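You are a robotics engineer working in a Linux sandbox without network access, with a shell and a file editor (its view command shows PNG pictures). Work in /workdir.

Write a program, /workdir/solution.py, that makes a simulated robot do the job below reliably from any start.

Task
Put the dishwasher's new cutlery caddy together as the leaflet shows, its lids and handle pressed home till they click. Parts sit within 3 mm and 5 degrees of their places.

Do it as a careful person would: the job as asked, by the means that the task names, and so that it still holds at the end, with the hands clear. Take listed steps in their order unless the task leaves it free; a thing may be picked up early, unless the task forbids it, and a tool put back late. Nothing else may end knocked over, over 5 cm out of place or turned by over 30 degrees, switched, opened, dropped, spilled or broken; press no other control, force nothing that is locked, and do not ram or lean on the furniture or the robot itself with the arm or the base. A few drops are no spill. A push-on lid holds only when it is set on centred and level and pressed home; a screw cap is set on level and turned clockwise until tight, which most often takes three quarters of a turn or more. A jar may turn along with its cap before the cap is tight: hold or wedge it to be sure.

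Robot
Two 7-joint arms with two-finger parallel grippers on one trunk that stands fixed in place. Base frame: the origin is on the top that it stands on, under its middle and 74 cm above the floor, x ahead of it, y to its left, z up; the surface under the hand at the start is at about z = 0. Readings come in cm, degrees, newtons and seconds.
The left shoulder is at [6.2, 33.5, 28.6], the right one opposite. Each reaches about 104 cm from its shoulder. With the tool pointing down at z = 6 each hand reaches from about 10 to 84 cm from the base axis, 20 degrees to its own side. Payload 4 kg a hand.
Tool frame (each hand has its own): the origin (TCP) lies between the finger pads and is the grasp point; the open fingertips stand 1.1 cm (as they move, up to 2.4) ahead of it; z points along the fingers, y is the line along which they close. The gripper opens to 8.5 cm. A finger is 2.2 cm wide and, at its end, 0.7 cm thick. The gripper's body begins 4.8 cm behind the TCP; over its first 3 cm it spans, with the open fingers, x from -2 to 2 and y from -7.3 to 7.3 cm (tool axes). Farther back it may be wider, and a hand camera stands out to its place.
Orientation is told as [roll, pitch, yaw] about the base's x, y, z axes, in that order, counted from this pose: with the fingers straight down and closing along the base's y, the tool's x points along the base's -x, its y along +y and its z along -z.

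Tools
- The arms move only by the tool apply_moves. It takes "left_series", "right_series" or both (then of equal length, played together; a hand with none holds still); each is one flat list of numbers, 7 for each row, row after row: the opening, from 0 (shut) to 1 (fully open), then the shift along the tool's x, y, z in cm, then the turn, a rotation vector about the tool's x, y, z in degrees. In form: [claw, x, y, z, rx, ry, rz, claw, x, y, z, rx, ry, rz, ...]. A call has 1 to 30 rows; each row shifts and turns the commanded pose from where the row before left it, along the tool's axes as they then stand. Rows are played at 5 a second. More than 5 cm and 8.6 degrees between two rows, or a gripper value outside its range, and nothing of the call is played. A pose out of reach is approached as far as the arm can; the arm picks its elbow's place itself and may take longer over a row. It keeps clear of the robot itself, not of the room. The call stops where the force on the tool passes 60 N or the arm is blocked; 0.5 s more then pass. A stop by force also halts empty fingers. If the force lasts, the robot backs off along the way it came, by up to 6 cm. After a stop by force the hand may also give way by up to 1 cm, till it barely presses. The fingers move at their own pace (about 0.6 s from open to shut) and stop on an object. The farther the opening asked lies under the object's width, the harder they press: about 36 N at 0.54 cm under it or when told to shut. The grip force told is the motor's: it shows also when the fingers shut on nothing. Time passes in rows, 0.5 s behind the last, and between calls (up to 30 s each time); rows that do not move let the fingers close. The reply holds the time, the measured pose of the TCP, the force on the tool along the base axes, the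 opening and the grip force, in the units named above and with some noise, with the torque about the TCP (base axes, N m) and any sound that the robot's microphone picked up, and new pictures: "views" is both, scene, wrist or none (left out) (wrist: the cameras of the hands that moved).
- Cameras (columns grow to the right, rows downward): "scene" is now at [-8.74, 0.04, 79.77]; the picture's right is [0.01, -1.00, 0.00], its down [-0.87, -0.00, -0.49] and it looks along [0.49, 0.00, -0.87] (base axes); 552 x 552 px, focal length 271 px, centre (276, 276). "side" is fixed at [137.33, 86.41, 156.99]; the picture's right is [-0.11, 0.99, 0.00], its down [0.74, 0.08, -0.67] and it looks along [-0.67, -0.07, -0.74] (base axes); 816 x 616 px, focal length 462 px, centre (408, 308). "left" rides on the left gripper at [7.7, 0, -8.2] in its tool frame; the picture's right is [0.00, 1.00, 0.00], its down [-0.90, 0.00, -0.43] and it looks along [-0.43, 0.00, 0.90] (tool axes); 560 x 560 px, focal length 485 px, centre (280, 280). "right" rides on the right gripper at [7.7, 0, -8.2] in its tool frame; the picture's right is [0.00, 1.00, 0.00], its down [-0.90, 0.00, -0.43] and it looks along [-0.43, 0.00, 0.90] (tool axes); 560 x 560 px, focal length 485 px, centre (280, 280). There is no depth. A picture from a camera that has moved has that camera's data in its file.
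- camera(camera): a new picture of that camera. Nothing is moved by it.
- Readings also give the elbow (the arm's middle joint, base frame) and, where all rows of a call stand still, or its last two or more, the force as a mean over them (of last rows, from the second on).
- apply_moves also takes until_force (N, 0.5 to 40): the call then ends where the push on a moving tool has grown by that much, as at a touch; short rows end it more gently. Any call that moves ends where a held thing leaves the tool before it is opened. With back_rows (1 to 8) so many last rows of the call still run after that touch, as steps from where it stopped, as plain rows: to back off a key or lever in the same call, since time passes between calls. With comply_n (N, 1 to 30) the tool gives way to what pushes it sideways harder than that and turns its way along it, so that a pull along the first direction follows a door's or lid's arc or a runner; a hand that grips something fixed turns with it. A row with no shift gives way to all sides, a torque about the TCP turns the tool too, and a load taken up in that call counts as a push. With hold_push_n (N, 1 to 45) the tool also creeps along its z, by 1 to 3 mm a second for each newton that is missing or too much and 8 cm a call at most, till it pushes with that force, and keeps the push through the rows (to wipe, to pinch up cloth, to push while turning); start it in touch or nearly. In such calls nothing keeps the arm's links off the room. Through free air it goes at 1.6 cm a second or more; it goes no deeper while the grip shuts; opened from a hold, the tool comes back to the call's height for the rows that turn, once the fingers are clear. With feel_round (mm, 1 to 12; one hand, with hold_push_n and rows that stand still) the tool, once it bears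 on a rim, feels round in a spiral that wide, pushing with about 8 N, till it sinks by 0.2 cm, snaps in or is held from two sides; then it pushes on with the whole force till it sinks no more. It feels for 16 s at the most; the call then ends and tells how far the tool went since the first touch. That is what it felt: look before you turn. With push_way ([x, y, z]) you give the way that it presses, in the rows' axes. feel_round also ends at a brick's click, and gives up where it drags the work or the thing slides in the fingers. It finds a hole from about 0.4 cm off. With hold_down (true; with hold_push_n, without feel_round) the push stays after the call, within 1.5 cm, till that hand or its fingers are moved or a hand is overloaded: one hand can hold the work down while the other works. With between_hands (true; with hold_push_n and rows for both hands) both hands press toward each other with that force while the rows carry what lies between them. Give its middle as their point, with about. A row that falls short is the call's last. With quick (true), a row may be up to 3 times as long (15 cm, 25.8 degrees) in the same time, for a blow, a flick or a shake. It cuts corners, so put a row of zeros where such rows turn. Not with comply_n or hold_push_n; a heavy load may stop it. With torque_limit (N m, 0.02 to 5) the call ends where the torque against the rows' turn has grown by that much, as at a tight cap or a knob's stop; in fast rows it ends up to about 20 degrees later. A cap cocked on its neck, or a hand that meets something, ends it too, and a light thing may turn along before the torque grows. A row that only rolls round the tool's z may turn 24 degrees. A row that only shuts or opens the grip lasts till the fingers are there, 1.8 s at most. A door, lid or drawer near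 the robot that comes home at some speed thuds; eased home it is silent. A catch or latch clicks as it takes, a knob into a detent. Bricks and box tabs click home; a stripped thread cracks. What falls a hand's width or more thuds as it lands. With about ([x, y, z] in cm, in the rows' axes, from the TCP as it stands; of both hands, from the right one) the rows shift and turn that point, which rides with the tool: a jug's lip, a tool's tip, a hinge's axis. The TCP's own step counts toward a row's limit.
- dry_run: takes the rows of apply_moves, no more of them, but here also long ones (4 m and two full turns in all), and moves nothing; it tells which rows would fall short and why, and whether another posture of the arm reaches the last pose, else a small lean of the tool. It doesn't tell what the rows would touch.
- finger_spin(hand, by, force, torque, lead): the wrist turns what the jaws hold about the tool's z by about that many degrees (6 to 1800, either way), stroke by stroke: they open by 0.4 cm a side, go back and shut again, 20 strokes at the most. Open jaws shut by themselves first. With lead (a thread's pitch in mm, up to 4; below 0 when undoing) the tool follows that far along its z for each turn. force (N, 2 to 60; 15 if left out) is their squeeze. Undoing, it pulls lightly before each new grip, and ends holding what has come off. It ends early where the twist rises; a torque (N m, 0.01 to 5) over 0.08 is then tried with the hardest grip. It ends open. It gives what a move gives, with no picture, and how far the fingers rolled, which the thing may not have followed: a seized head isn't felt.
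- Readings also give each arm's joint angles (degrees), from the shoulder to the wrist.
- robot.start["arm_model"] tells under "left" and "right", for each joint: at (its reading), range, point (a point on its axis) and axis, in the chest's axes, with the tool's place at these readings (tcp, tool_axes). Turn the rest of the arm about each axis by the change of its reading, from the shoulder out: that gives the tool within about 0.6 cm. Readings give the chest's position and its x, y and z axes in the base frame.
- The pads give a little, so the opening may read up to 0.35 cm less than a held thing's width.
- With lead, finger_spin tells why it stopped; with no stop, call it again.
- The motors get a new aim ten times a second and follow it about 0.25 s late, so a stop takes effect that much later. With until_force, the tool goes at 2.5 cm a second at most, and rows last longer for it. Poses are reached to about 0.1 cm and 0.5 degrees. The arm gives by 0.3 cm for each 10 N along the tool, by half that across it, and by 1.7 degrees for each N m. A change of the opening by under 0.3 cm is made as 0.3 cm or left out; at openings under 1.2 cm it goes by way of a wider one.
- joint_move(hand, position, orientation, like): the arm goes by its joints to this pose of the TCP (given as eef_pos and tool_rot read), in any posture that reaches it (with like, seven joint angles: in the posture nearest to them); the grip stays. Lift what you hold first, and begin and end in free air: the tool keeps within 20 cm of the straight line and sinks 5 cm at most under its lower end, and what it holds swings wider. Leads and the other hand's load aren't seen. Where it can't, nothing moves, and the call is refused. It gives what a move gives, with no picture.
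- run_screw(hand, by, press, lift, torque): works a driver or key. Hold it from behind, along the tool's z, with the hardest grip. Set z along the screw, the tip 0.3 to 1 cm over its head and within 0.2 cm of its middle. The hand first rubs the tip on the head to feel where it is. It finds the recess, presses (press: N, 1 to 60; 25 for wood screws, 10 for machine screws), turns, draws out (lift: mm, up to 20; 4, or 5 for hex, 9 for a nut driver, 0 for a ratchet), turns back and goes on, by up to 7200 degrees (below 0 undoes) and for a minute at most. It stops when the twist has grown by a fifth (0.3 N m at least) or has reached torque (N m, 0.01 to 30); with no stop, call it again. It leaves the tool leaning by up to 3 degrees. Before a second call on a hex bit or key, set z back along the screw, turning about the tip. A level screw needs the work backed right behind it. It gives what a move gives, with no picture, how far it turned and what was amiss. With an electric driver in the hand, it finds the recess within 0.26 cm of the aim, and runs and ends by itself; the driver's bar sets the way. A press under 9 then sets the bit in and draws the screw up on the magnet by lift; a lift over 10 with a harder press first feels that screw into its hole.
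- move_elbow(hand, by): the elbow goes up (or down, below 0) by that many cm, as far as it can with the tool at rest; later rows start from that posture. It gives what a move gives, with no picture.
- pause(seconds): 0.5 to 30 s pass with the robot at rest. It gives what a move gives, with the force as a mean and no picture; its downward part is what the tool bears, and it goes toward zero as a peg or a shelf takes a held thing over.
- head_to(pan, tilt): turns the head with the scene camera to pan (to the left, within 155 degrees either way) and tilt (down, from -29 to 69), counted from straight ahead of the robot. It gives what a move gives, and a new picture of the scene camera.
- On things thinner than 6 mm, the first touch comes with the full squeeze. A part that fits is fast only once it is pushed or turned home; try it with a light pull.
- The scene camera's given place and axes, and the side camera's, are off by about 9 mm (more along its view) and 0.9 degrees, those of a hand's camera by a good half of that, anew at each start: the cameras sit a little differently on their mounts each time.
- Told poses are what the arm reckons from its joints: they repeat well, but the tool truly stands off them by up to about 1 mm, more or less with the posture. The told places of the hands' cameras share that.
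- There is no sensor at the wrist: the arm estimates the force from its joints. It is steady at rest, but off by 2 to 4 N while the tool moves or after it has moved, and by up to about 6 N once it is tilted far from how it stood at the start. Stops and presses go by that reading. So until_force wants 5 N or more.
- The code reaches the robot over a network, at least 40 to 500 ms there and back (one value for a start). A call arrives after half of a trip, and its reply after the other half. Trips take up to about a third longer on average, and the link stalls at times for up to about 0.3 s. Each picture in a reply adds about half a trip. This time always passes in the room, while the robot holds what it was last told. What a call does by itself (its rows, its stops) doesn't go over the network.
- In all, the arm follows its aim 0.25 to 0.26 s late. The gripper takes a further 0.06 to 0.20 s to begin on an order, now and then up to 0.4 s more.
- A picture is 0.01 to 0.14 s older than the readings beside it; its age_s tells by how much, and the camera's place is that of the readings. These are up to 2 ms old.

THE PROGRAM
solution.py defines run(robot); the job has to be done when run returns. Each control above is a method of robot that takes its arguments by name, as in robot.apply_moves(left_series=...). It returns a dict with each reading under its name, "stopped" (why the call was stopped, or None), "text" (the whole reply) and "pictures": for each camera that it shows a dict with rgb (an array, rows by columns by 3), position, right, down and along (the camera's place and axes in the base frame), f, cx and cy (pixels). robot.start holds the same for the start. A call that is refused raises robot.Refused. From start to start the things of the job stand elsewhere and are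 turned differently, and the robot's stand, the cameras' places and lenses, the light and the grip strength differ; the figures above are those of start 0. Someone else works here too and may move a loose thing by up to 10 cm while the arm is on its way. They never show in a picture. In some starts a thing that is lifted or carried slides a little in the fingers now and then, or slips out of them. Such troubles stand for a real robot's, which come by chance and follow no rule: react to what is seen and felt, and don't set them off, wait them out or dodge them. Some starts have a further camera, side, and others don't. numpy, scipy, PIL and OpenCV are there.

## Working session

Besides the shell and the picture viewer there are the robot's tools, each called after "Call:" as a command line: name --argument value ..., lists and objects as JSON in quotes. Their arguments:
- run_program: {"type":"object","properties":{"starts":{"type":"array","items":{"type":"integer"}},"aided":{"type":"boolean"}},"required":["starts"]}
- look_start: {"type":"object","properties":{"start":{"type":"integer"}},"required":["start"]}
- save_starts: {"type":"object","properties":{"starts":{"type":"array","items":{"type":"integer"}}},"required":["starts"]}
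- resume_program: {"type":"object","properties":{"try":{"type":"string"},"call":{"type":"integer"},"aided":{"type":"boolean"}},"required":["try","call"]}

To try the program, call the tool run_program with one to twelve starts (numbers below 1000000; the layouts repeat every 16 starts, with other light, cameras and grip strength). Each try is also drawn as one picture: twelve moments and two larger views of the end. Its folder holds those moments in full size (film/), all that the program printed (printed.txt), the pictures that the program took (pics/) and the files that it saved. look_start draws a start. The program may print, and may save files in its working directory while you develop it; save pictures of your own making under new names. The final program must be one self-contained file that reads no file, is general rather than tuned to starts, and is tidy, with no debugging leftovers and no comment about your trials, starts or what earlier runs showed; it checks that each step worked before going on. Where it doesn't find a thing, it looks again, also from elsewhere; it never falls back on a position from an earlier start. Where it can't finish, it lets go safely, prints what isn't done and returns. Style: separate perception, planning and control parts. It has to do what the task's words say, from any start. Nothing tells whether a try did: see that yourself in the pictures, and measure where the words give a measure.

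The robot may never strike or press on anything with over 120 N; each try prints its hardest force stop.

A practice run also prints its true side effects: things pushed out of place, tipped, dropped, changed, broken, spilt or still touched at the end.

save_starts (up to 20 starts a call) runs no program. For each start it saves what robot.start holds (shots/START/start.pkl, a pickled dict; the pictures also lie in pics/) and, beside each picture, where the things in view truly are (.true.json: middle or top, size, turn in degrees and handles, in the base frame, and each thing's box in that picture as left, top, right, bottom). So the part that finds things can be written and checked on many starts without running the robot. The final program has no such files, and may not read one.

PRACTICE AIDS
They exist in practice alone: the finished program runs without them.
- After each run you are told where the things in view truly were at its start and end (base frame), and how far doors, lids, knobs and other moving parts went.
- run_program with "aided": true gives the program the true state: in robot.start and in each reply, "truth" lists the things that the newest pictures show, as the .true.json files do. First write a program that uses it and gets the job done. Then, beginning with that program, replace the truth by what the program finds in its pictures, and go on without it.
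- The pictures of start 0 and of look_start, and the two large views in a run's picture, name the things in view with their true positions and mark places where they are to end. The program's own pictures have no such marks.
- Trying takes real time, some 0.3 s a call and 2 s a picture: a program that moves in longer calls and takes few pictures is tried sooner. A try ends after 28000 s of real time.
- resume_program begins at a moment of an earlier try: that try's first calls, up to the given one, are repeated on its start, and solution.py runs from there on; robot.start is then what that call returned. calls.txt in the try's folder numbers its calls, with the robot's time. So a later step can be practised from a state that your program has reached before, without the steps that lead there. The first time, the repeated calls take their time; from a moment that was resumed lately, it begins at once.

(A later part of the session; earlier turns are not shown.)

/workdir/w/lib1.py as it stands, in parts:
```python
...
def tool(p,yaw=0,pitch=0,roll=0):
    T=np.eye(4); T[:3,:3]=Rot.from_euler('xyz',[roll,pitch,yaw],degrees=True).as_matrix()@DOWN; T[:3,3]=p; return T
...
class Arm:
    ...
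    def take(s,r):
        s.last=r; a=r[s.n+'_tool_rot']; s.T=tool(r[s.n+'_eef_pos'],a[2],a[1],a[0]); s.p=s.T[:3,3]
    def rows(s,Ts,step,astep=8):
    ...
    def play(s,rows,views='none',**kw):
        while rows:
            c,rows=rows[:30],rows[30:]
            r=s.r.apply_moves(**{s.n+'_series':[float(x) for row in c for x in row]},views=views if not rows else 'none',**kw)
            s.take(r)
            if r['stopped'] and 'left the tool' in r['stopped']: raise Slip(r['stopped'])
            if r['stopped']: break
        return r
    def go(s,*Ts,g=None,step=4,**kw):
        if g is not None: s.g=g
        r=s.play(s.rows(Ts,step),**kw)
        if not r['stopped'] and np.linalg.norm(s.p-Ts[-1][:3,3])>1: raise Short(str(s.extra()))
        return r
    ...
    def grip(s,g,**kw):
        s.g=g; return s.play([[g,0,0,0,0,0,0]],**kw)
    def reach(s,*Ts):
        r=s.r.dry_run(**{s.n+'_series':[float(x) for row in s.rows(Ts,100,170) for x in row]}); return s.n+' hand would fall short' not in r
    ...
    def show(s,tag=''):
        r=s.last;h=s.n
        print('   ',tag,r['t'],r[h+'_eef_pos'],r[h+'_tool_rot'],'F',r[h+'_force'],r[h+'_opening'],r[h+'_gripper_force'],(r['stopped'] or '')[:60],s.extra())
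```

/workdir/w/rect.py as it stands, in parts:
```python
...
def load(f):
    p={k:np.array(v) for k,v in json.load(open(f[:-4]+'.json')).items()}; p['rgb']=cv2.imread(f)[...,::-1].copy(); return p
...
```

Call:
run_program --starts '[0]' --aided true

```text
start 0: the program crashed; ended at 118 s after 70 calls; force stops 0; side effects: none; picture: runs/005_start0/film.png
truly, at the start (base frame, cm): long divider middle [37.8, -28.0, 5.3], turned -90.0 degrees; cross divider middle [26.5, -28.8, 5.3], turned -90.0 degrees; cross divider middle [26.5, -19.3, 5.3], turned -90.0 degrees; cross divider middle [26.5, -37.8, 5.3], turned -90.0 degrees; blue grid lid middle [31.2, 39.0, 2.0], turned -116.0 degrees; blue grid lid middle [22.2, 38.3, 2.0], turned 87.0 degrees; blue grid lid middle [41.0, 34.5, 2.0], turned -90.0 degrees; blue grid lid middle [35.3, 25.0, 2.0], turned 65.0 degrees; orange grid lid middle [20.4, 9.7, 2.0], turned -73.0 degrees; orange grid lid middle [22.3, -10.5, 2.0], turned 41.0 degrees; caddy handle middle [45.0, -26.0, 5.9], turned -90.0 degrees; caddy leaflet middle [59.5, 0.0, 13.3], turned -90.0 degrees; cutlery caddy shell middle [36.0, 0.0, 5.6], turned -90.0 degrees; brown parts board middle [33.5, 0.0, 1.5], turned -90.0 degrees
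truly, at the end (base frame, cm): long divider middle [36.7, -11.9, 5.7], turned -91.0 degrees; cross divider middle [36.7, -11.9, 5.7], turned -91.0 degrees; cross divider middle [36.9, -6.0, 5.7], turned -91.0 degrees; cross divider middle [36.6, -17.8, 5.7], turned -91.0 degrees; blue grid lid middle [38.9, -3.0, 11.2], turned -91.0 degrees; blue grid lid middle [22.9, 33.0, 2.0], turned 87.0 degrees; blue grid lid middle [41.6, 29.1, 2.0], turned -90.0 degrees; blue grid lid middle [35.9, 19.7, 2.0], turned 65.0 degrees; orange grid lid middle [21.0, 4.4, 2.0], turned -73.0 degrees; orange grid lid middle [22.8, -15.8, 2.0], turned 41.0 degrees; caddy handle middle [45.4, -31.4, 5.9], turned -90.0 degrees; cutlery caddy shell middle [36.7, -11.9, 5.6], turned -91.0 degrees; brown parts board middle [34.0, -5.4, 1.5], turned -90.0 degrees; caddy leaflet middle [59.5, 0.0, 13.3], turned -90.0 degrees; teal t-shirt middle [31.1, -56.7, 3.2], its own corners (two of the hem, then the upper outer ends) [[31.5, -64.6, 0.1], [30.7, -57.4, 0.1], [40.9, -51.8, 0.1], [23.4, -62.2, 0.1]], the middle of its top edge [33.3, -48.3, 0.5], 20% lying open
.1, 0.0, -179.8] F [0.7, 0.0, -0.2] 0.41 32.3 stopped in row 13 (right hand): the force on the tool change {}
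    in 65.1 rel [-0.03 -0.07  3.57] tilt 0 yaw -0.2 0.41
    released 66.2 rel [-0.04  0.03  3.57] tilt 0 yaw 0.3 2.58
cross [ 26.5 -37.9   8.9]
    grasp 77.5 rel [ 0.09 -0.02  3.5 ] tilt 0 yaw -0.1 0.41
    lifted 79.5 rel [0.07 0.03 3.52] tilt 0 yaw -0.1 0.41
    carried 82.6 rel [0.04 0.04 3.52] tilt 0 yaw 0.4 0.41
    over 84.2 rel [0.11 0.02 3.55] tilt 0 yaw -0.1 0.41
    touch 87.3 [36.03, -5.9, 12.94] [-0.1, -0.1, -179.9] F [0.5, 0.1, -0.4] 0.41 32.3  {}
    in 87.3 rel [0.08 0.01 3.54] tilt 0 yaw -0.1 0.41
    released 88.3 rel [ 0.09 -6.    2.75] tilt 1 yaw -0.1 2.58
blue [31.2 39.   4.3]
    grasp 101.5 rel [-0.08  0.03  2.31] tilt 0 yaw 0.1 0.48
    lifted 103.3 rel [-0.07  0.04  2.37] tilt 0 yaw -0.3 0.48
    carried 106.8 rel [-0.08 -0.01  2.35] tilt 2 yaw -1.1 0.51
    over 108.4 rel [-0.16 -0.    2.28] tilt 5 yaw -1.1 0.51
    touch 109.8 [38.93, -3.07, 13.58] [-0.1, 0.0, 179.7] F [0.4, 2.9, 2.0] 0.51 33.4 stopped in row 4 (left hand): the force on the tool changed  {}
    in 109.8 rel [-0.13 -0.07  2.28] tilt 5 yaw -0.7 0.51
    press12 111.4 [38.98, -3.07, 13.56] [-0.1, -0.2, 179.7] F [-0.7, 5.5, 11.5] 0.51 33.4  {}
    press20 113.0 [39.02, -3.08, 13.49] [0.0, -0.2, 179.6] F [-1.5, 6.4, 19.1] 0.51 33.5  {}
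    press30 114.5 [39.07, -3.08, 13.43] [0.0, -0.1, 179.6] F [-2.3, 8.7, 29.5] 0.51 33.1  {}
    pressed 114.5 rel [-0.17  0.02  2.23] tilt 7 yaw -0.6 0.51
    released 116.3 rel [-0.09 -0.11  2.29] tilt 7 yaw -0.4 2.07
Traceback (most recent call last):
  File "solution.py", line 89, in run
    job(A,name,[c[0],c[1],t['foot_top_z'][0]+3.5],yaw,S+[*cell,12.5],y2,16,14.5,.25,1,home)
    ~~~^^^^^^^^^^^^^^^^^^^^^^^^^^^^^^^^^^^^^^^^^^^^^^^^^^^^^^^^^^^^^^^^^^^^^^^^^^^^^^^^^^^^
  File "solution.py", line 76, in job
    A.go(tool([A.p[0],A.p[1],22],A.last[A.n+'_tool_rot'][2]),g=g0); A.go(tool([A.p[0],A.p[1],24],home))
    ~~~~^^^^^^^^^^^^^^^^^^^^^^^^^^^^^^^^^^^^^^^^^^^^^^^^^^^^^^^^^^
  File "solution.py", line 33, in go
    if not r['stopped'] and np.linalg.norm(s.p-Ts[-1][:3,3])>1: raise Short(str(s.extra()))
                                                                ^^^^^^^^^^^^^^^^^^^^^^^^^^^
<run_path>.Short: {}
```

```bash
cd /workdir; head -38 runs/005_start0/printed.txt | cut -c1-170
```

```text
long [ 37.9 -28.    8.9]
    grasp 12.8 rel [-0.    0.02  3.65] tilt 0 yaw -0.4 0.41
    lifted 14.7 rel [-0.02  0.04  3.61] tilt 0 yaw 0.0 0.41
    carried 17.4 rel [-0.02  0.01  3.64] tilt 0 yaw 0.0 0.41
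    over 18.9 rel [-0.    0.01  3.61] tilt 0 yaw 0.0 0.41
    touch 23.7 [35.98, 0.02, 9.34] [-0.4, 0.0, -90.0] F [-0.1, 0.9, 0.3] 0.41 32.5 stopped in row 20 (right hand): the force on the tool change {}
    in 23.7 rel [-0.02  0.05  3.64] tilt 0 yaw 0.0 0.41
    released 24.9 rel [-0.01 -0.05  3.64] tilt 0 yaw 0.0 2.58
cross [ 26.5 -19.4   8.9]
    grasp 33.5 rel [-0.    0.01  3.61] tilt 0 yaw -0.2 0.41
    lifted 35.4 rel [-0.03  0.01  4.19] tilt 0 yaw -0.1 0.41
    carried 37.9 rel [-0.03 -0.07  4.17] tilt 0 yaw -0.1 0.41
    over 39.4 rel [-0.05 -0.06  4.46] tilt 0 yaw 0.4 0.41
    touch 42.2 [36.04, 5.93, 14.64] [-0.1, 0.0, 180.0] F [1.4, -0.6, 0.5] 0.41 32.1 stopped in row 11 (right hand): the force on the tool change {}
    in 42.2 rel [-0.04 -0.06  4.44] tilt 0 yaw 0.0 0.41
    released 43.2 rel [-0.02 -0.07  4.44] tilt 0 yaw 0.0 2.58
cross [ 26.5 -28.9   8.9]
    grasp 55.1 rel [-0.01 -0.04  3.59] tilt 0 yaw -0.2 0.41
    lifted 56.9 rel [ 0.01 -0.01  3.51] tilt 0 yaw 0.1 0.41
    carried 60.4 rel [-0.02 -0.04  3.55] tilt 0 yaw -0.3 0.41
    over 61.9 rel [ 0.   -0.06  3.5 ] tilt 0 yaw -0.3 0.41
    touch 65.1 [36.03, 0.04, 13.77] [0.1, 0.0, -179.8] F [0.7, 0.0, -0.2] 0.41 32.3 stopped in row 13 (right hand): the force on the tool change {}
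    in 65.1 rel [-0.03 -0.07  3.57] tilt 0 yaw -0.2 0.41
    released 66.2 rel [-0.04  0.03  3.57] tilt 0 yaw 0.3 2.58
cross [ 26.5 -37.9   8.9]
    grasp 77.5 rel [ 0.09 -0.02  3.5 ] tilt 0 yaw -0.1 0.41
    lifted 79.5 rel [0.07 0.03 3.52] tilt 0 yaw -0.1 0.41
    carried 82.6 rel [0.04 0.04 3.52] tilt 0 yaw 0.4 0.41
    over 84.2 rel [0.11 0.02 3.55] tilt 0 yaw -0.1 0.41
    touch 87.3 [36.03, -5.9, 12.94] [-0.1, -0.1, -179.9] F [0.5, 0.1, -0.4] 0.41 32.3  {}
    in 87.3 rel [0.08 0.01 3.54] tilt 0 yaw -0.1 0.41
    released 88.3 rel [ 0.09 -6.    2.75] tilt 1 yaw -0.1 2.58
blue [31.2 39.   4.3]
    grasp 101.5 rel [-0.08  0.03  2.31] tilt 0 yaw 0.1 0.48
    lifted 103.3 rel [-0.07  0.04  2.37] tilt 0 yaw -0.3 0.48
    carried 106.8 rel [-0.08 -0.01  2.35] tilt 2 yaw -1.1 0.51
    over 108.4 rel [-0.16 -0.    2.28] tilt 5 yaw -1.1 0.51
    touch 109.8 [38.93, -3.07, 13.58] [-0.1, 0.0, 179.7] F [0.4, 2.9, 2.0] 0.51 33.4 stopped in row 4 (left hand): the force on the tool changed  {}
```

View /workdir/runs/005_start0/film.png

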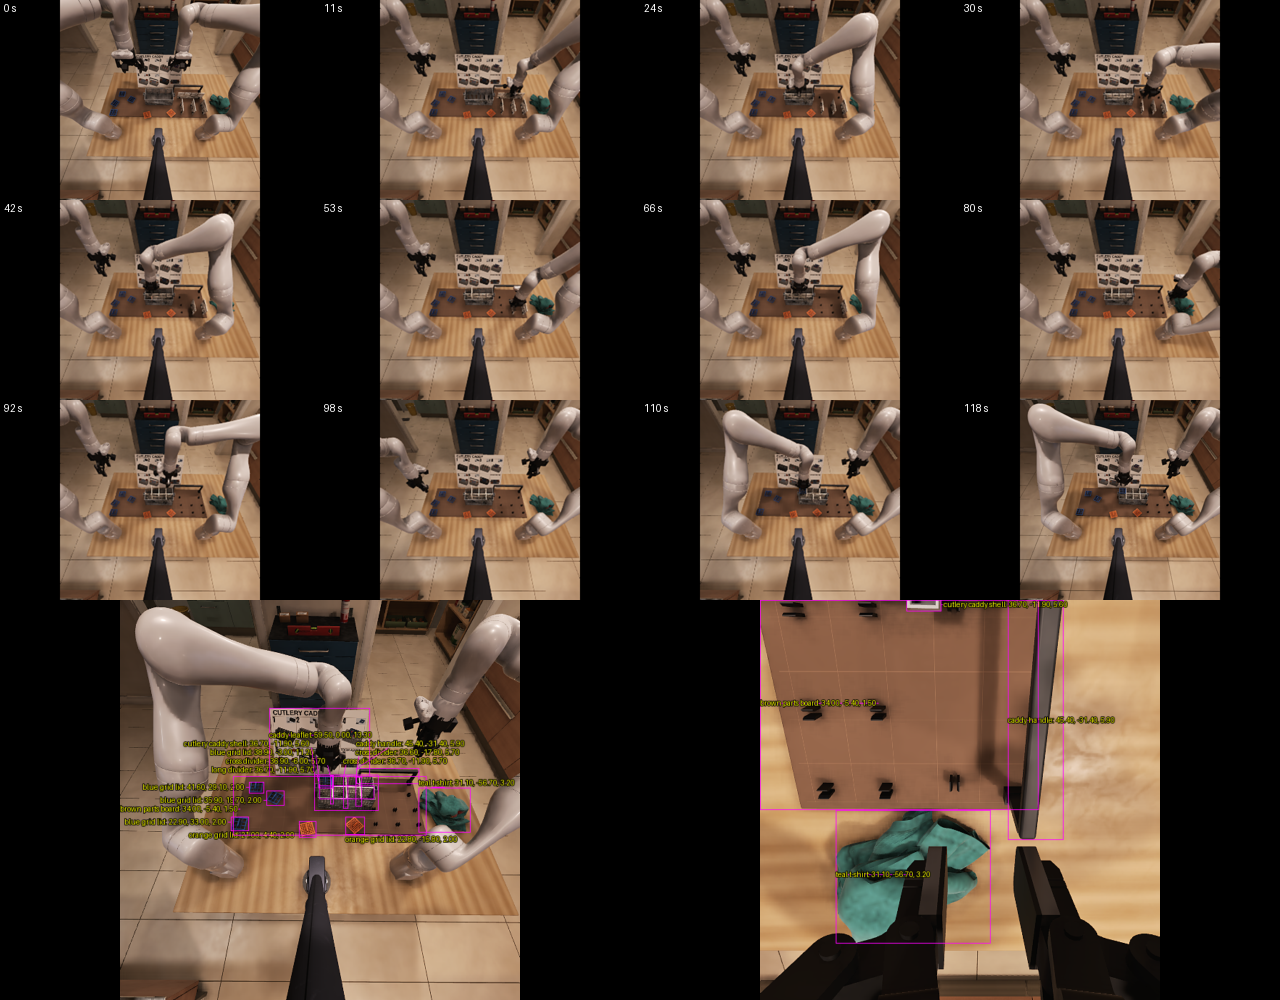

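```bash
cd /workdir
cat w/lib1.py > solution.py; cat >> solution.py <<'E'
def look(target,dist,yaw,pitch,roll=0):
    T=tool([0,0,0],yaw,pitch,roll); T[:3,3]=np.array(target)-T[:3,:3]@(np.array([7.7,0,-8.2])+dist*np.array([-.43,0,.903])); return T
def run(robot):
    L=Arm(robot,'left'); R=Arm(robot,'right'); LOG=[]
    T0=robot.start['truth']
    def get(name): return [t for t in T0 if name in t['name']]
    S=np.array(get('shell')[0]['centre']); S[2]=0
    def snap(A,tag):
        r=robot.camera(camera=A.n); A.take(r); LOG.append((tag,A.n,r)); pickle.dump(LOG,open('log.pkl','wb'))
    def err(A,T):
        return np.round(np.r_[A.p-T[:3,3],Rot.from_matrix(A.T[:3,:3]@T[:3,:3].T).as_rotvec(degrees=True)],2).tolist()
    def fine(A,T,n=3):
        A.go(T); e=[err(A,T)]
        for i in range(n): A.go(T); e.append(err(A,T))
        print('fine',e)
    def view(A,T,tag):
        if not A.reach(T): print('no',tag,A.r.dry_run(**{A.n+'_series':[float(x) for row in A.rows([T],100,170) for x in row]})['text'][:150]); return
        A.go(T); snap(A,tag)
    C=S+[0,0,10.3]
    R.go(tool([42,-35,32],-30))
    for i,(yaw,pitch) in enumerate(((0,25),(10,-5),(90,25),(90,-10),(180,25),(180,0))): view(L,look(C,30,yaw,pitch),'calL%d'%i)
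    L.go(tool([36,20,30],180)); L.go(tool([36,20,30],90)); 
    b=get('blue')[0]['centre']; o=get('orange')[0]['centre']
    view(L,look(b,17,90,25),'blueTop'); view(L,look(b,19,90,-25),'blueSide'); L.go(tool([30,20,25],90));view(L,look(o,17,20,25),'orTop'); view(L,look(o,19,90,0),'orSide')
    L.go(tool([30,15,25],90)); L.go(tool([42,35,32],90))
    for i,(yaw,pitch) in enumerate(((0,25),(-10,-5),(-90,25),(-90,-10),(-180,25),(-180,0))): view(R,look(C,30,yaw,pitch),'calR%d'%i)
    view(R,look(C+[0,0,-2],15,-180,25),'guides')
    view(R,look(C+[-5.6,0,-3],17,-180,-10),'guides2')
    view(R,look(C+[0,-12,-1],15,-90,25),'socket')
    c=np.array(get('long')[0]['centre']); h=np.array(get('handle')[0]['centre'])
    R.go(tool(c+[0,0,20],-90)); view(R,look(c+[0,0,4.6],15,-90,25),'longTop'); view(R,look(c+[0,0,4.6],28,-90,25),'longTop2'); view(R,look(h+[0,0,5],32,-90,25),'handleTop'); view(R,look(h+[0,0,5],32,-180,25),'handleTop2')
    c2=np.array(get('cross')[0]['centre']); view(R,look(c2+[0,0,4.6],17,-180,25),'crossTop')
    R.go(tool(h+[0,0,18],-90),g=.5); fine(R,tool([h[0],h[1],10.5],-90)); snap(R,'handlePre'); R.grip(0); snap(R,'handleGrip'); R.show()
    R.go(tool([h[0],h[1],24],-90),step=2); R.go(tool(S+[0,0,24],-90)); snap(R,'handleOver')
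    L.go(tool(S+[0,35,25],90)); L.go(tool(S+[0,35,25],180)); L.go(tool(S+[0,35,25],260))
    view(L,look(S+[0,12,16],22,270,-35),'handleEnd')
    view(L,look(S+[0,12,16],20,310,-30),'handleEnd2')
    view(L,look(S+[0,4,16],30,310,-20),'handleEnd3')
    fine(R,tool(S+[0,0,20.6],-90)); snap(L,'handleHover'); snap(R,'handleHover')
    R.go(tool(S+[0,0,16],-90),step=.3,until_force=6); R.show('touch'); snap(L,'handleTouch')
    for f in (10,15,20,30,40):
        R.play([[0,0,0,0,0,0,0]]*5,hold_push_n=f); R.show('press%d'%f)
    snap(L,'handlePressed'); R.grip(.5); R.go(tool(S+[0,0,28],-90)); snap(L,'handleDone')
    print([t for t in L.last['truth'] if 'handle' in t['name']])
E
```

```text
(no output)
```

Call:
run_program --starts '[1]' --aided true

```text
start 1: the program crashed; ended at 6 s after 4 calls; force stops 0; side effects: none; picture: runs/006_start1/film.png
truly, at the start (base frame, cm): long divider middle [37.8, -28.0, 5.3], turned -90.0 degrees; cross divider middle [26.5, -28.8, 5.3], turned -90.0 degrees; cross divider middle [26.5, -19.3, 5.3], turned -90.0 degrees; cross divider middle [26.5, -37.8, 5.3], turned -90.0 degrees; blue grid lid middle [32.0, 34.5, 2.0], turned -90.0 degrees; blue grid lid middle [21.9, 37.3, 2.0], turned 178.0 degrees; blue grid lid middle [39.9, 38.5, 2.0], turned -112.0 degrees; blue grid lid middle [36.7, 25.8, 2.0], turned -98.0 degrees; orange grid lid middle [23.6, 6.6, 2.0], turned 127.0 degrees; orange grid lid middle [12.0, -10.9, 1.2], turned 132.0 degrees; caddy handle middle [45.0, -26.0, 5.9], turned -90.0 degrees; cutlery caddy shell middle [36.0, 0.0, 5.6], turned -90.0 degrees; caddy leaflet middle [59.4, 1.0, 13.3], turned -90.0 degrees; brown parts board middle [33.5, 0.0, 1.5], turned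 -90.0 degrees
truly, at the end (base frame, cm): long divider middle [37.8, -28.0, 5.3], turned -90.0 degrees; cross divider middle [26.5, -28.8, 5.3], turned -90.0 degrees; cross divider middle [26.5, -19.3, 5.3], turned -90.0 degrees; cross divider middle [26.5, -37.8, 5.3], turned -90.0 degrees; blue grid lid middle [32.0, 34.5, 2.0], turned -90.0 degrees; blue grid lid middle [21.9, 37.3, 2.0], turned 178.0 degrees; blue grid lid middle [39.9, 38.5, 2.0], turned -112.0 degrees; blue grid lid middle [36.7, 25.8, 2.0], turned -98.0 degrees; orange grid lid middle [23.6, 6.6, 2.0], turned 127.0 degrees; orange grid lid middle [12.0, -10.9, 1.2], turned 132.0 degrees; caddy handle middle [45.0, -26.0, 5.9], turned -90.0 degrees; cutlery caddy shell middle [36.0, 0.0, 5.6], turned -90.0 degrees; caddy leaflet middle [59.4, 1.0, 13.3], turned -90.0 degrees; brown parts board middle [33.5, 0.0, 1.5], turned -90.0 degrees; teal t-shirt middle [31.1, -56.7, 3.2], its own corners (two of the hem, then the upper outer ends) [[31.5, -64.6, 0.1], [30.7, -57.4, 0.1], [40.9, -51.8, 0.1], [23.4, -62.2, 0.1]], the middle of its top edge [33.3, -48.3, 0.5], 21% lying open
Traceback (most recent call last):
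  File "solution.py", line 66, in run
    for i,(yaw,pitch) in enumerate(((0,25),(10,-5),(90,25),(90,-10),(180,25),(180,0))): view(L,look(C,30,yaw,pitch),'calL%d'%i)
                                                                                        ~~~~^^^^^^^^^^^^^^^^^^^^^^^^^^^^^^^^^^^
  File "solution.py", line 63, in view
    A.go(T); snap(A,tag)
             ~~~~^^^^^^^
  File "solution.py", line 54, in snap
    r=robot.camera(camera=A.n); A.take(r); LOG.append((tag,A.n,r)); pickle.dump(LOG,open('log.pkl','wb'))
                                ~~~~~~^^^
  File "solution.py", line 12, in take
    s.last=r; a=r[s.n+'_tool_rot']; s.T=tool(r[s.n+'_eef_pos'],a[2],a[1],a[0]); s.p=s.T[:3,3]
                ~^^^^^^^^^^^^^^^^^
KeyError: 'left_tool_rot'
```

```bash
cd /workdir; sed -i "s/r=robot.camera(camera=A.n); A.take(r);/r=A.grip(A.g,views='wrist');/" solution.py
```

```text
(no output)
```

Call:
run_program --starts '[1]' --aided true

```text
start 1: the program crashed; ended at 197 s after 117 calls; force stops 0; side effects: none; picture: runs/007_start1/film.png
truly, at the start (base frame, cm): long divider middle [37.8, -28.0, 5.3], turned -90.0 degrees; cross divider middle [26.5, -28.8, 5.3], turned -90.0 degrees; cross divider middle [26.5, -19.3, 5.3], turned -90.0 degrees; cross divider middle [26.5, -37.8, 5.3], turned -90.0 degrees; blue grid lid middle [32.0, 34.5, 2.0], turned -90.0 degrees; blue grid lid middle [21.9, 37.3, 2.0], turned 178.0 degrees; blue grid lid middle [39.9, 38.5, 2.0], turned -112.0 degrees; blue grid lid middle [36.7, 25.8, 2.0], turned -98.0 degrees; orange grid lid middle [23.6, 6.6, 2.0], turned 127.0 degrees; orange grid lid middle [12.0, -10.9, 1.2], turned 132.0 degrees; caddy handle middle [45.0, -26.0, 5.9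], turned -90.0 degrees; cutlery caddy shell middle [36.0, 0.0, 5.6], turned -90.0 degrees; caddy leaflet middle [59.4, 1.0, 13.3], turned -90.0 degrees; brown parts board middle [33.5, 0.0, 1.5], turned -90.0 degrees
truly, at the end (base frame, cm): long divider middle [37.9, -28.0, 5.3], turned -90.0 degrees; cross divider middle [26.5, -28.8, 5.3], turned -90.0 degrees; cross divider middle [26.5, -19.3, 5.3], turned -90.0 degrees; cross divider middle [26.5, -37.8, 5.3], turned -90.0 degrees; blue grid lid middle [32.0, 34.5, 2.0], turned -90.0 degrees; blue grid lid middle [21.9, 37.3, 2.0], turned 178.0 degrees; blue grid lid middle [39.9, 38.5, 2.0], turned -111.0 degrees; blue grid lid middle [36.7, 25.8, 2.0], turned -98.0 degrees; orange grid lid middle [23.2, 6.6, 2.0], turned 126.0 degrees; orange grid lid middle [12.0, -10.9, 1.2], turned 132.0 degrees; caddy handle middle [36.1, 0.1, 15.4], turned -90.0 degrees; cutlery caddy shell middle [33.9, 0.9, 5.6], turned -85.0 degrees; brown parts board middle [33.5, 0.0, 1.5], turned -90.0 degrees; caddy leaflet middle [59.4, 1.0, 13.3], turned -90.0 degrees
no crossTop right hand would fall short: row 1 (row 1: joint 4 at its end (1 is at the shoulder); short by 7.9 cm and 0.0 degrees; no clear posture reaches the la
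fine [[0.04, 0.01, -0.01, -0.3, -0.1, -0.4], [0.03, 0.01, 0.01, 0.2, -0.1, 0.1], [-0.09, 0.01, 0.02, 0.2, -0.1, 0.1], [0.05, 0.02, 0.02, -0.2, 0.4, 0.1]]
     137.3 [45.06, -25.98, 10.52] [-0.4, -0.2, -89.9] F [0.2, 0.8, -0.1] 1.56 36.6  {}
fine [[-0.04, -0.05, 0.07, -0.1, -0.1, 0.1], [0.0, 0.08, 0.05, -0.2, -0.1, 0.1], [0.08, -0.05, 0.01, 0.3, -0.1, -0.4], [0.02, -0.02, -0.04, -0.2, 0.4, 0.1]]
    touch 180.0 [36.05, -0.07, 20.02] [-0.4, -0.2, -89.9] F [-0.6, 0.7, -1.0] 1.56 36.5 stopped in row 4 (right hand): the force on the tool changed {}
    press10 183.4 [36.02, -0.04, 20.01] [-0.1, -0.2, -89.9] F [-1.8, -1.1, 9.4] 1.56 36.8  {}
    press15 185.5 [36.05, -0.03, 20.01] [-0.3, -0.2, -89.9] F [-2.8, -1.6, 13.5] 1.56 36.8  {}
    press20 187.6 [36.05, -0.02, 20.01] [-0.1, -0.2, -89.9] F [-2.8, -2.4, 19.3] 1.56 36.7  {}
    press30 189.7 [36.13, -0.0, 20.0] [0.0, 0.0, -89.9] F [-3.3, -3.2, 28.7] 1.56 36.4  {}
    press40 191.8 [36.26, 0.03, 19.98] [0.0, 0.4, -89.9] F [-4.5, -5.1, 38.4] 1.6 36.8  {}
Traceback (most recent call last):
  File "solution.py", line 88, in run
    snap(L,'handlePressed'); R.grip(.5); R.go(tool(S+[0,0,28],-90)); snap(L,'handleDone')
                                         ~~~~^^^^^^^^^^^^^^^^^^^^^^
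  File "solution.py", line 33, in go
    if not r['stopped'] and np.linalg.norm(s.p-Ts[-1][:3,3])>1: raise Short(str(s.extra()))
                                                                ^^^^^^^^^^^^^^^^^^^^^^^^^^^
<run_path>.Short: {}
```

```bash
cd /workdir; cat > w/logm.py <<'E'
import sys,pickle,cv2,numpy as np
# logm.py run cols size tag[:x,y,w[,gamma]] ...
L=pickle.load(open(sys.argv[1]+'/log.pkl','rb')); cols=int(sys.argv[2]); S=int(sys.argv[3]); ims=[]
if len(sys.argv)==4: print([(i,t,h[0]) for i,(t,h,r) in enumerate(L)]); sys.exit()
for a in sys.argv[4:]:
    t,_,b=a.partition(':'); b=[float(x) for x in b.split(',')] if b else [280,280,560]; x,y,w=b[:3]; g=b[3] if len(b)>3 else 1
    tag,h,r=L[int(t)]; im=r['pictures'][h]['rgb'][::-1,::-1,::-1].copy(); k=S/w
    o=cv2.warpAffine(im,np.array([[k,0,S/2-k*x],[0,k,S/2-k*y]]),(S,S),flags=cv2.INTER_CUBIC); o=(255*(o/255.)**g).astype(np.uint8)
    cv2.putText(o,t+tag,(3,14),0,0.45,(0,255,255),1); ims.append(o)
while len(ims)%cols: ims.append(np.zeros_like(ims[0]))
cv2.imwrite('w/a.png',np.vstack([np.hstack(ims[i:i+cols]) for i in range(0,len(ims),cols)]))
E
head -8 runs/007_start1/printed.txt | cut -c1-150; python3 w/logm.py runs/007_start1 1 1; python3 - <<'E'
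import pickle
L=pickle.load(open('/workdir/runs/007_start1/log.pkl','rb'))
print([(i,[t['centre'][:2] for t in r['truth'] if 'shell' in t['name']]) for i,(t,h,r) in enumerate(L)])
E
```

```text
no crossTop right hand would fall short: row 1 (row 1: joint 4 at its end (1 is at the shoulder); short by 7.9 cm and 0.0 degrees; no clear posture re
fine [[0.04, 0.01, -0.01, -0.3, -0.1, -0.4], [0.03, 0.01, 0.01, 0.2, -0.1, 0.1], [-0.09, 0.01, 0.02, 0.2, -0.1, 0.1], [0.05, 0.02, 0.02, -0.2, 0.4, 0.
     137.3 [45.06, -25.98, 10.52] [-0.4, -0.2, -89.9] F [0.2, 0.8, -0.1] 1.56 36.6  {}
fine [[-0.04, -0.05, 0.07, -0.1, -0.1, 0.1], [0.0, 0.08, 0.05, -0.2, -0.1, 0.1], [0.08, -0.05, 0.01, 0.3, -0.1, -0.4], [0.02, -0.02, -0.04, -0.2, 0.4,
    touch 180.0 [36.05, -0.07, 20.02] [-0.4, -0.2, -89.9] F [-0.6, 0.7, -1.0] 1.56 36.5 stopped in row 4 (right hand): the force on the tool changed {
    press10 183.4 [36.02, -0.04, 20.01] [-0.1, -0.2, -89.9] F [-1.8, -1.1, 9.4] 1.56 36.8  {}
    press15 185.5 [36.05, -0.03, 20.01] [-0.3, -0.2, -89.9] F [-2.8, -1.6, 13.5] 1.56 36.8  {}
    press20 187.6 [36.05, -0.02, 20.01] [-0.1, -0.2, -89.9] F [-2.8, -2.4, 19.3] 1.56 36.7  {}
[(0, 'calL0', 'l'), (1, 'calL1', 'l'), (2, 'calL2', 'l'), (3, 'calL3', 'l'), (4, 'calL4', 'l'), (5, 'calL5', 'l'), (6, 'blueTop', 'l'), (7, 'blueSide', 'l'), (8, 'orTop', 'l'), (9, 'orSide', 'l'), (10, 'calR0', 'r'), (11, 'calR1', 'r'), (12, 'calR2', 'r'), (13, 'calR3', 'r'), (14, 'calR4', 'r'), (15, 'calR5', 'r'), (16, 'guides', 'r'), (17, 'guides2', 'r'), (18, 'socket', 'r'), (19, 'longTop', 'r'), (20, 'longTop2', 'r'), (21, 'handleTop', 'r'), (22, 'handleTop2', 'r'), (23, 'handlePre', 'r'), (24, 'handleGrip', 'r'), (25, 'handleOver', 'r'), (26, 'handleEnd', 'l'), (27, 'handleEnd2', 'l'), (28, 'handleEnd3', 'l'), (29, 'handleHover',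 'l'), (30, 'handleHover', 'r'), (31, 'handleTouch', 'l'), (32, 'handlePressed', 'l')]
[(0, [[36.0, 0.0]]), (1, [[36.0, 0.0]]), (2, [[36.0, 0.0]]), (3, [[36.0, 0.0]]), (4, [[36.0, 0.0]]), (5, [[36.0, 0.0]]), (6, [[36.0, 0.0]]), (7, [[36.0, 0.0]]), (8, [[33.3, -0.1]]), (9, [[33.8, 0.8]]), (10, [[33.8, 0.8]]), (11, [[33.8, 0.8]]), (12, [[33.8, 0.8]]), (13, [[33.8, 0.8]]), (14, [[33.8, 0.8]]), (15, [[33.8, 0.8]]), (16, [[33.8, 0.8]]), (17, [[33.8, 0.8]]), (18, [[33.8, 0.8]]), (19, [[33.8, 0.8]]), (20, [[33.8, 0.8]]), (21, [[33.8, 0.8]]), (22, [[33.8, 0.8]]), (23, [[33.8, 0.8]]), (24, [[33.8, 0.8]]), (25, [[33.8, 0.8]]), (26, [[33.8, 0.8]]), (27, [[33.8, 0.8]]), (28, [[33.8, 0.8]]), (29, [[33.8, 0.8]]), (30, [[33.8, 0.8]]), (31, [[33.8, 0.8]]), (32, [[33.9, 0.8]])]
```

```bash
cd /workdir; python3 w/logm.py runs/007_start1 4 400 6:280,280,300 7:280,280,260,0.7 8:280,280,400 16 18:280,280,300 19 21 23 25 26 27 28
```

```text
(no output)
```

View /workdir/w/a.png

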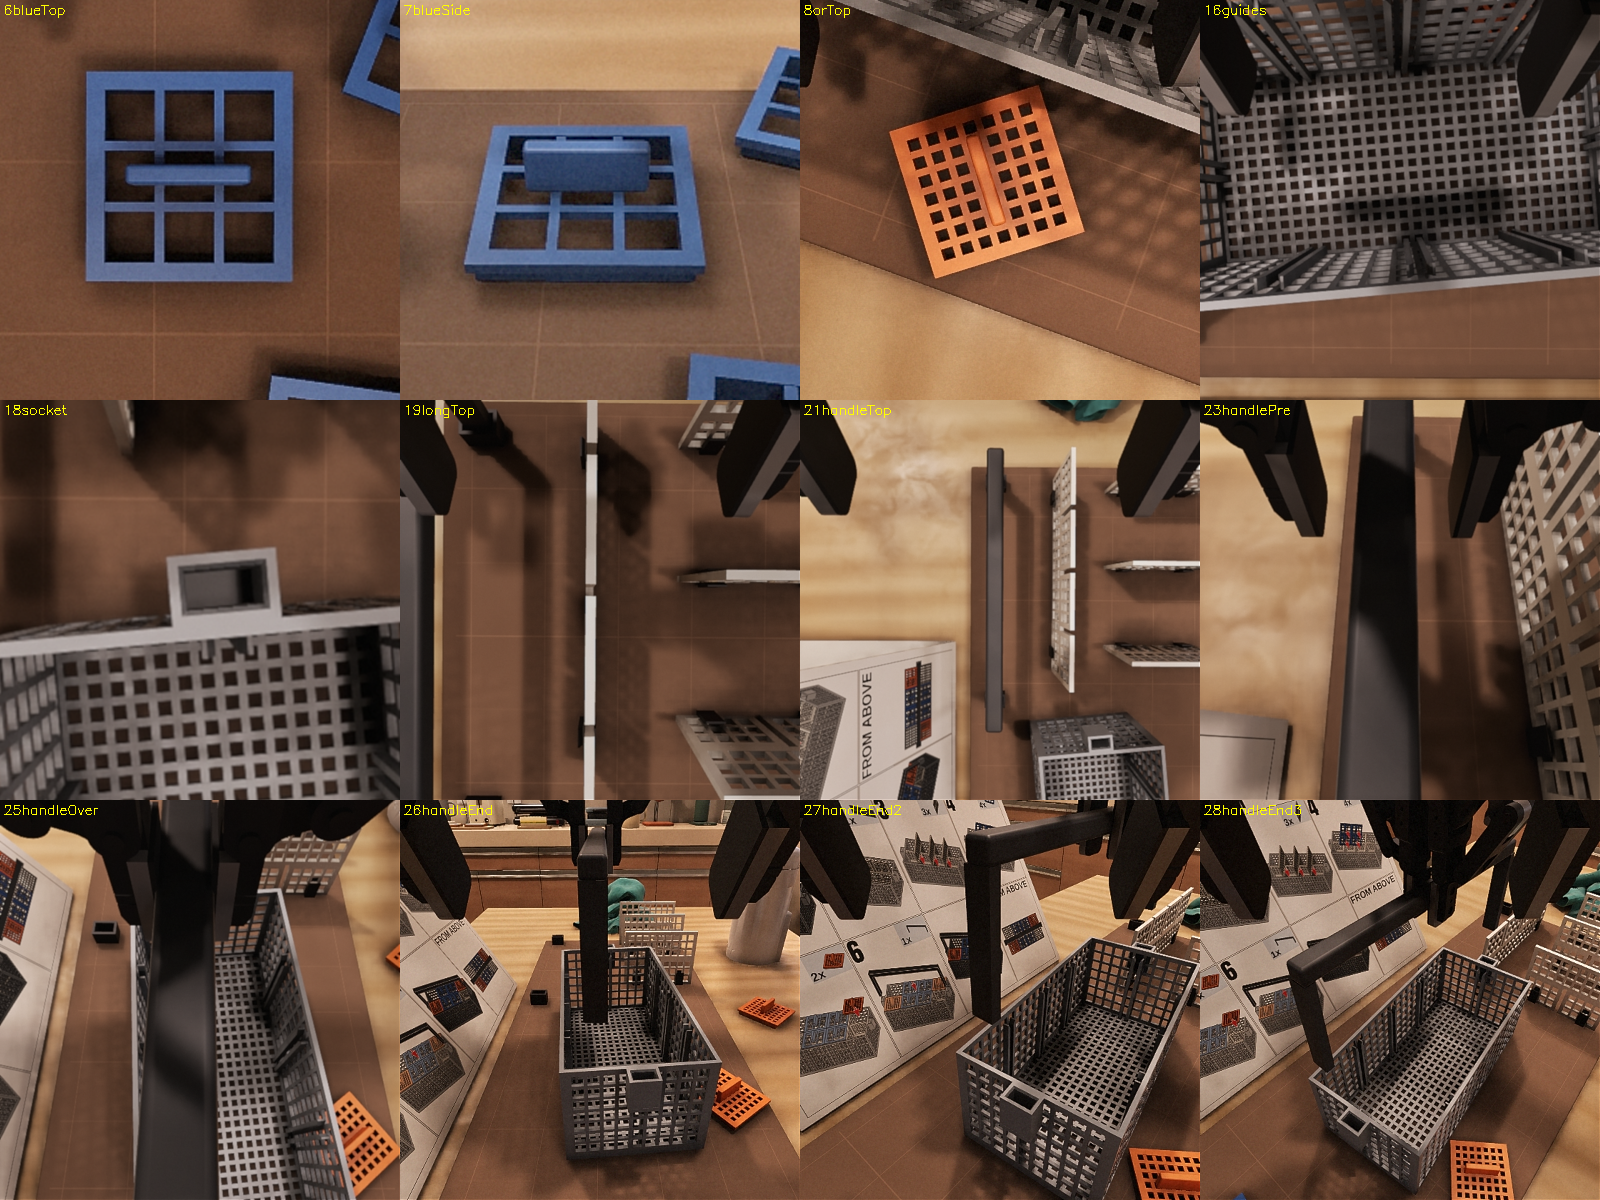

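```bash
cd /workdir; cat w/lib1.py > solution.py; cat >> solution.py <<'E'
def run(robot):
    L=Arm(robot,'left'); R=Arm(robot,'right')
    L.go(tool([40,35,32],0))
    T=tool([36,0,20],-179)
    R.go(tool([40,-10,28],-90),T)
    def st(tag):
        e=np.r_[(R.p-T[:3,3])*10,Rot.from_matrix(R.T[:3,:3]@T[:3,:3].T).as_rotvec(degrees=True)]
        print(tag,R.last['t'],np.round(e,1).tolist(),R.last['right_joint angles'],R.last['right_force'])
    st('arrive')
    for i in range(4): R.play([[1,0,0,0,0,0,0]]); st('still')
    R.play([[1,0,0,0,0,0,0]]*15); st('still15')
    R.take(robot.pause(seconds=5)); st('pause')
    for i in range(8): R.play([[1,0.03,0,0,0,0,0]]); st('x+.3')
    for i in range(4): R.play([[1,-0.03,0,0,0,0,0]]); st('x-.3')
    for i in range(6): R.play([[1,0,0.03,0,0,0,0]]); st('y+.3')
    for i in range(5): R.play([[1,0,0,0,0,0.15,0]]); st('ry+.15')
    for i in range(8): R.play([[1,0,0,.25,0,0,0]]*4); st('down1')
    R.play([[1,0,0,-2,0,0,0]]*4); st('up')
    for i in range(4): R.play([[1,0,0,.25,0,0,0]]*4,until_force=8); st('downF')
    for i in range(3): R.play([[1,0,0,0,0,0,0]]*4,comply_n=10); st('comply')
E
```

```text
(no output)
```

Call:
run_program --starts '[1]'

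```text
start 1: the program ran to its end; ended at 81 s after 47 calls; force stops 0; side effects: none; picture: runs/008_start1/film.png
truly, at the start (base frame, cm): long divider middle [37.8, -28.0, 5.3], turned -90.0 degrees; cross divider middle [26.5, -28.8, 5.3], turned -90.0 degrees; cross divider middle [26.5, -19.3, 5.3], turned -90.0 degrees; cross divider middle [26.5, -37.8, 5.3], turned -90.0 degrees; blue grid lid middle [32.0, 34.5, 2.0], turned -90.0 degrees; blue grid lid middle [21.9, 37.3, 2.0], turned 178.0 degrees; blue grid lid middle [39.9, 38.5, 2.0], turned -112.0 degrees; blue grid lid middle [36.7, 25.8, 2.0], turned -98.0 degrees; orange grid lid middle [23.6, 6.6, 2.0], turned 127.0 degrees; orange grid lid middle [12.0, -10.9, 1.2], turned 132.0 degrees; caddy handle middle [45.0, -26.0, 5.9], turned -90.0 degrees; cutlery caddy shell middle [36.0, 0.0, 5.6], turned -90.0 degrees; caddy leaflet middle [59.4, 1.0, 13.3], turned -90.0 degrees; brown parts board middle [33.5, 0.0, 1.5], turned -90.0 degrees
truly, at the end (base frame, cm): long divider middle [37.8, -28.0, 5.3], turned -90.0 degrees; cross divider middle [26.5, -28.8, 5.3], turned -90.0 degrees; cross divider middle [26.5, -19.3, 5.3], turned -90.0 degrees; cross divider middle [26.5, -37.8, 5.3], turned -90.0 degrees; blue grid lid middle [32.0, 34.5, 2.0], turned -90.0 degrees; blue grid lid middle [21.9, 37.3, 2.0], turned 178.0 degrees; blue grid lid middle [39.9, 38.5, 2.0], turned -112.0 degrees; blue grid lid middle [36.7, 25.8, 2.0], turned -98.0 degrees; orange grid lid middle [23.6, 6.6, 2.0], turned 127.0 degrees; orange grid lid middle [12.0, -10.9, 1.2], turned 132.0 degrees; caddy handle middle [45.0, -26.0, 5.9], turned -90.0 degrees; cutlery caddy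 shell middle [36.0, 0.0, 5.6], turned -90.0 degrees; brown parts board middle [33.5, 0.0, 1.5], turned -90.0 degrees; caddy leaflet middle [59.4, 1.0, 13.3], turned -90.0 degrees
5.5, 4.4, 59.9, -50.4] [0.0, -0.5, -1.0]
y+.3 44.1 [0.9, -0.6, 0.0, -0.3, -0.1, 0.1] [41.8, 25.1, -8.4, 95.5, 4.4, 59.9, -50.4] [0.0, -0.6, -1.0]
y+.3 45.3 [1.8, -1.8, 0.0, -0.3, -0.1, 0.1] [41.6, 25.0, -8.3, 95.5, 4.4, 59.9, -50.2] [-1.0, -0.6, -1.1]
ry+.15 46.5 [1.8, -1.7, 0.0, -0.3, -0.1, 0.1] [41.6, 25.0, -8.3, 95.5, 4.4, 59.9, -50.2] [-1.0, -0.6, -1.1]
ry+.15 47.9 [1.7, -1.7, 0.0, -0.3, -0.1, 0.1] [41.6, 25.0, -8.3, 95.5, 4.4, 59.9, -50.2] [-1.0, -0.6, -1.1]
ry+.15 49.1 [1.9, -1.5, 0.0, 0.1, -0.5, 0.1] [41.6, 24.7, -8.3, 96.1, 4.4, 59.1, -50.3] [0.1, 0.2, -0.7]
ry+.15 50.3 [1.8, -1.6, -0.4, 0.1, -0.5, 0.1] [41.6, 24.8, -8.3, 96.0, 4.4, 59.2, -50.3] [0.0, 0.0, -1.1]
ry+.15 51.6 [1.0, -1.9, -0.3, 0.0, -0.8, 0.1] [41.9, 24.6, -8.2, 96.4, 4.7, 58.9, -50.8] [-0.6, -0.6, -0.5]
down1 53.4 [1.6, -1.4, -9.8, 0.0, -0.8, 0.1] [41.9, 25.3, -8.2, 97.1, 4.8, 57.4, -50.8] [0.5, 0.1, -1.8]
down1 55.2 [1.8, -1.4, -19.9, 0.0, -0.8, 0.1] [42.0, 26.1, -8.1, 98.0, 5.0, 55.7, -51.0] [-0.2, 0.2, 0.2]
down1 57.0 [1.6, -1.4, -30.4, 0.0, -0.7, 0.1] [42.1, 26.9, -8.0, 98.9, 5.1, 54.0, -51.1] [-1.7, 0.1, -1.3]
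down1 58.8 [1.6, -1.8, -39.7, 0.0, -0.7, 0.1] [42.2, 27.6, -7.8, 99.8, 5.3, 52.4, -51.3] [0.2, -0.1, 0.6]
down1 60.6 [1.6, -1.8, -50.4, 0.0, -0.7, 0.1] [42.3, 28.6, -7.7, 100.5, 5.5, 50.8, -51.4] [-0.2, -0.5, -1.5]
down1 62.5 [2.3, -1.1, -59.9, 0.0, -0.7, 0.1] [42.4, 29.5, -7.6, 101.1, 5.7, 49.3, -51.6] [-0.5, 0.3, -0.1]
down1 64.3 [2.0, -2.0, -70.6, 0.0, -0.7, 0.1] [42.5, 30.4, -7.4, 101.9, 5.8, 47.6, -51.7] [-1.4, -1.2, -0.8]
down1 66.1 [2.8, -1.3, -79.7, 0.0, -0.8, 0.1] [42.6, 31.4, -7.2, 102.5, 6.0, 46.1, -51.8] [-0.5, -0.9, -0.7]
up 67.9 [1.3, -1.2, 0.1, 0.1, -0.8, 0.1] [42.0, 24.5, -8.1, 96.2, 4.6, 58.9, -50.6] [1.8, 0.2, -1.0]
downF 69.8 [1.4, -1.5, -10.1, 0.0, -0.8, 0.1] [42.1, 25.3, -8.0, 97.2, 4.7, 57.3, -50.7] [0.0, 1.0, -1.6]
downF 71.7 [1.3, -1.6, -20.0, 0.0, -0.7, 0.1] [42.2, 26.1, -7.9, 98.1, 4.9, 55.6, -50.9] [0.1, -0.6, -0.2]
downF 73.5 [1.3, -1.4, -30.3, 0.0, -0.7, 0.1] [42.3, 26.9, -7.7, 98.9, 5.0, 54.0, -51.0] [-0.2, 0.2, -0.6]
downF 75.3 [1.6, -1.4, -40.6, 0.0, -0.7, 0.1] [42.4, 27.7, -7.6, 99.8, 5.2, 52.3, -51.2] [-0.9, -0.1, 0.0]
comply 77.2 [1.7, -1.3, -40.3, 0.0, -0.8, 0.1] [42.4, 27.7, -7.6, 99.8, 5.2, 52.4, -51.2] [-0.9, -0.1, -0.1]
comply 79.1 [1.7, -1.3, -40.3, 0.0, -0.8, 0.1] [42.4, 27.7, -7.6, 99.8, 5.2, 52.4, -51.2] [-0.8, -0.1, -0.1]
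comply 81.0 [1.7, -1.3, -40.3, 0.0, -0.8, 0.1] [42.4, 27.7, -7.6, 99.8, 5.2, 52.4, -51.2] [-0.9, -0.1, 0.0]
```

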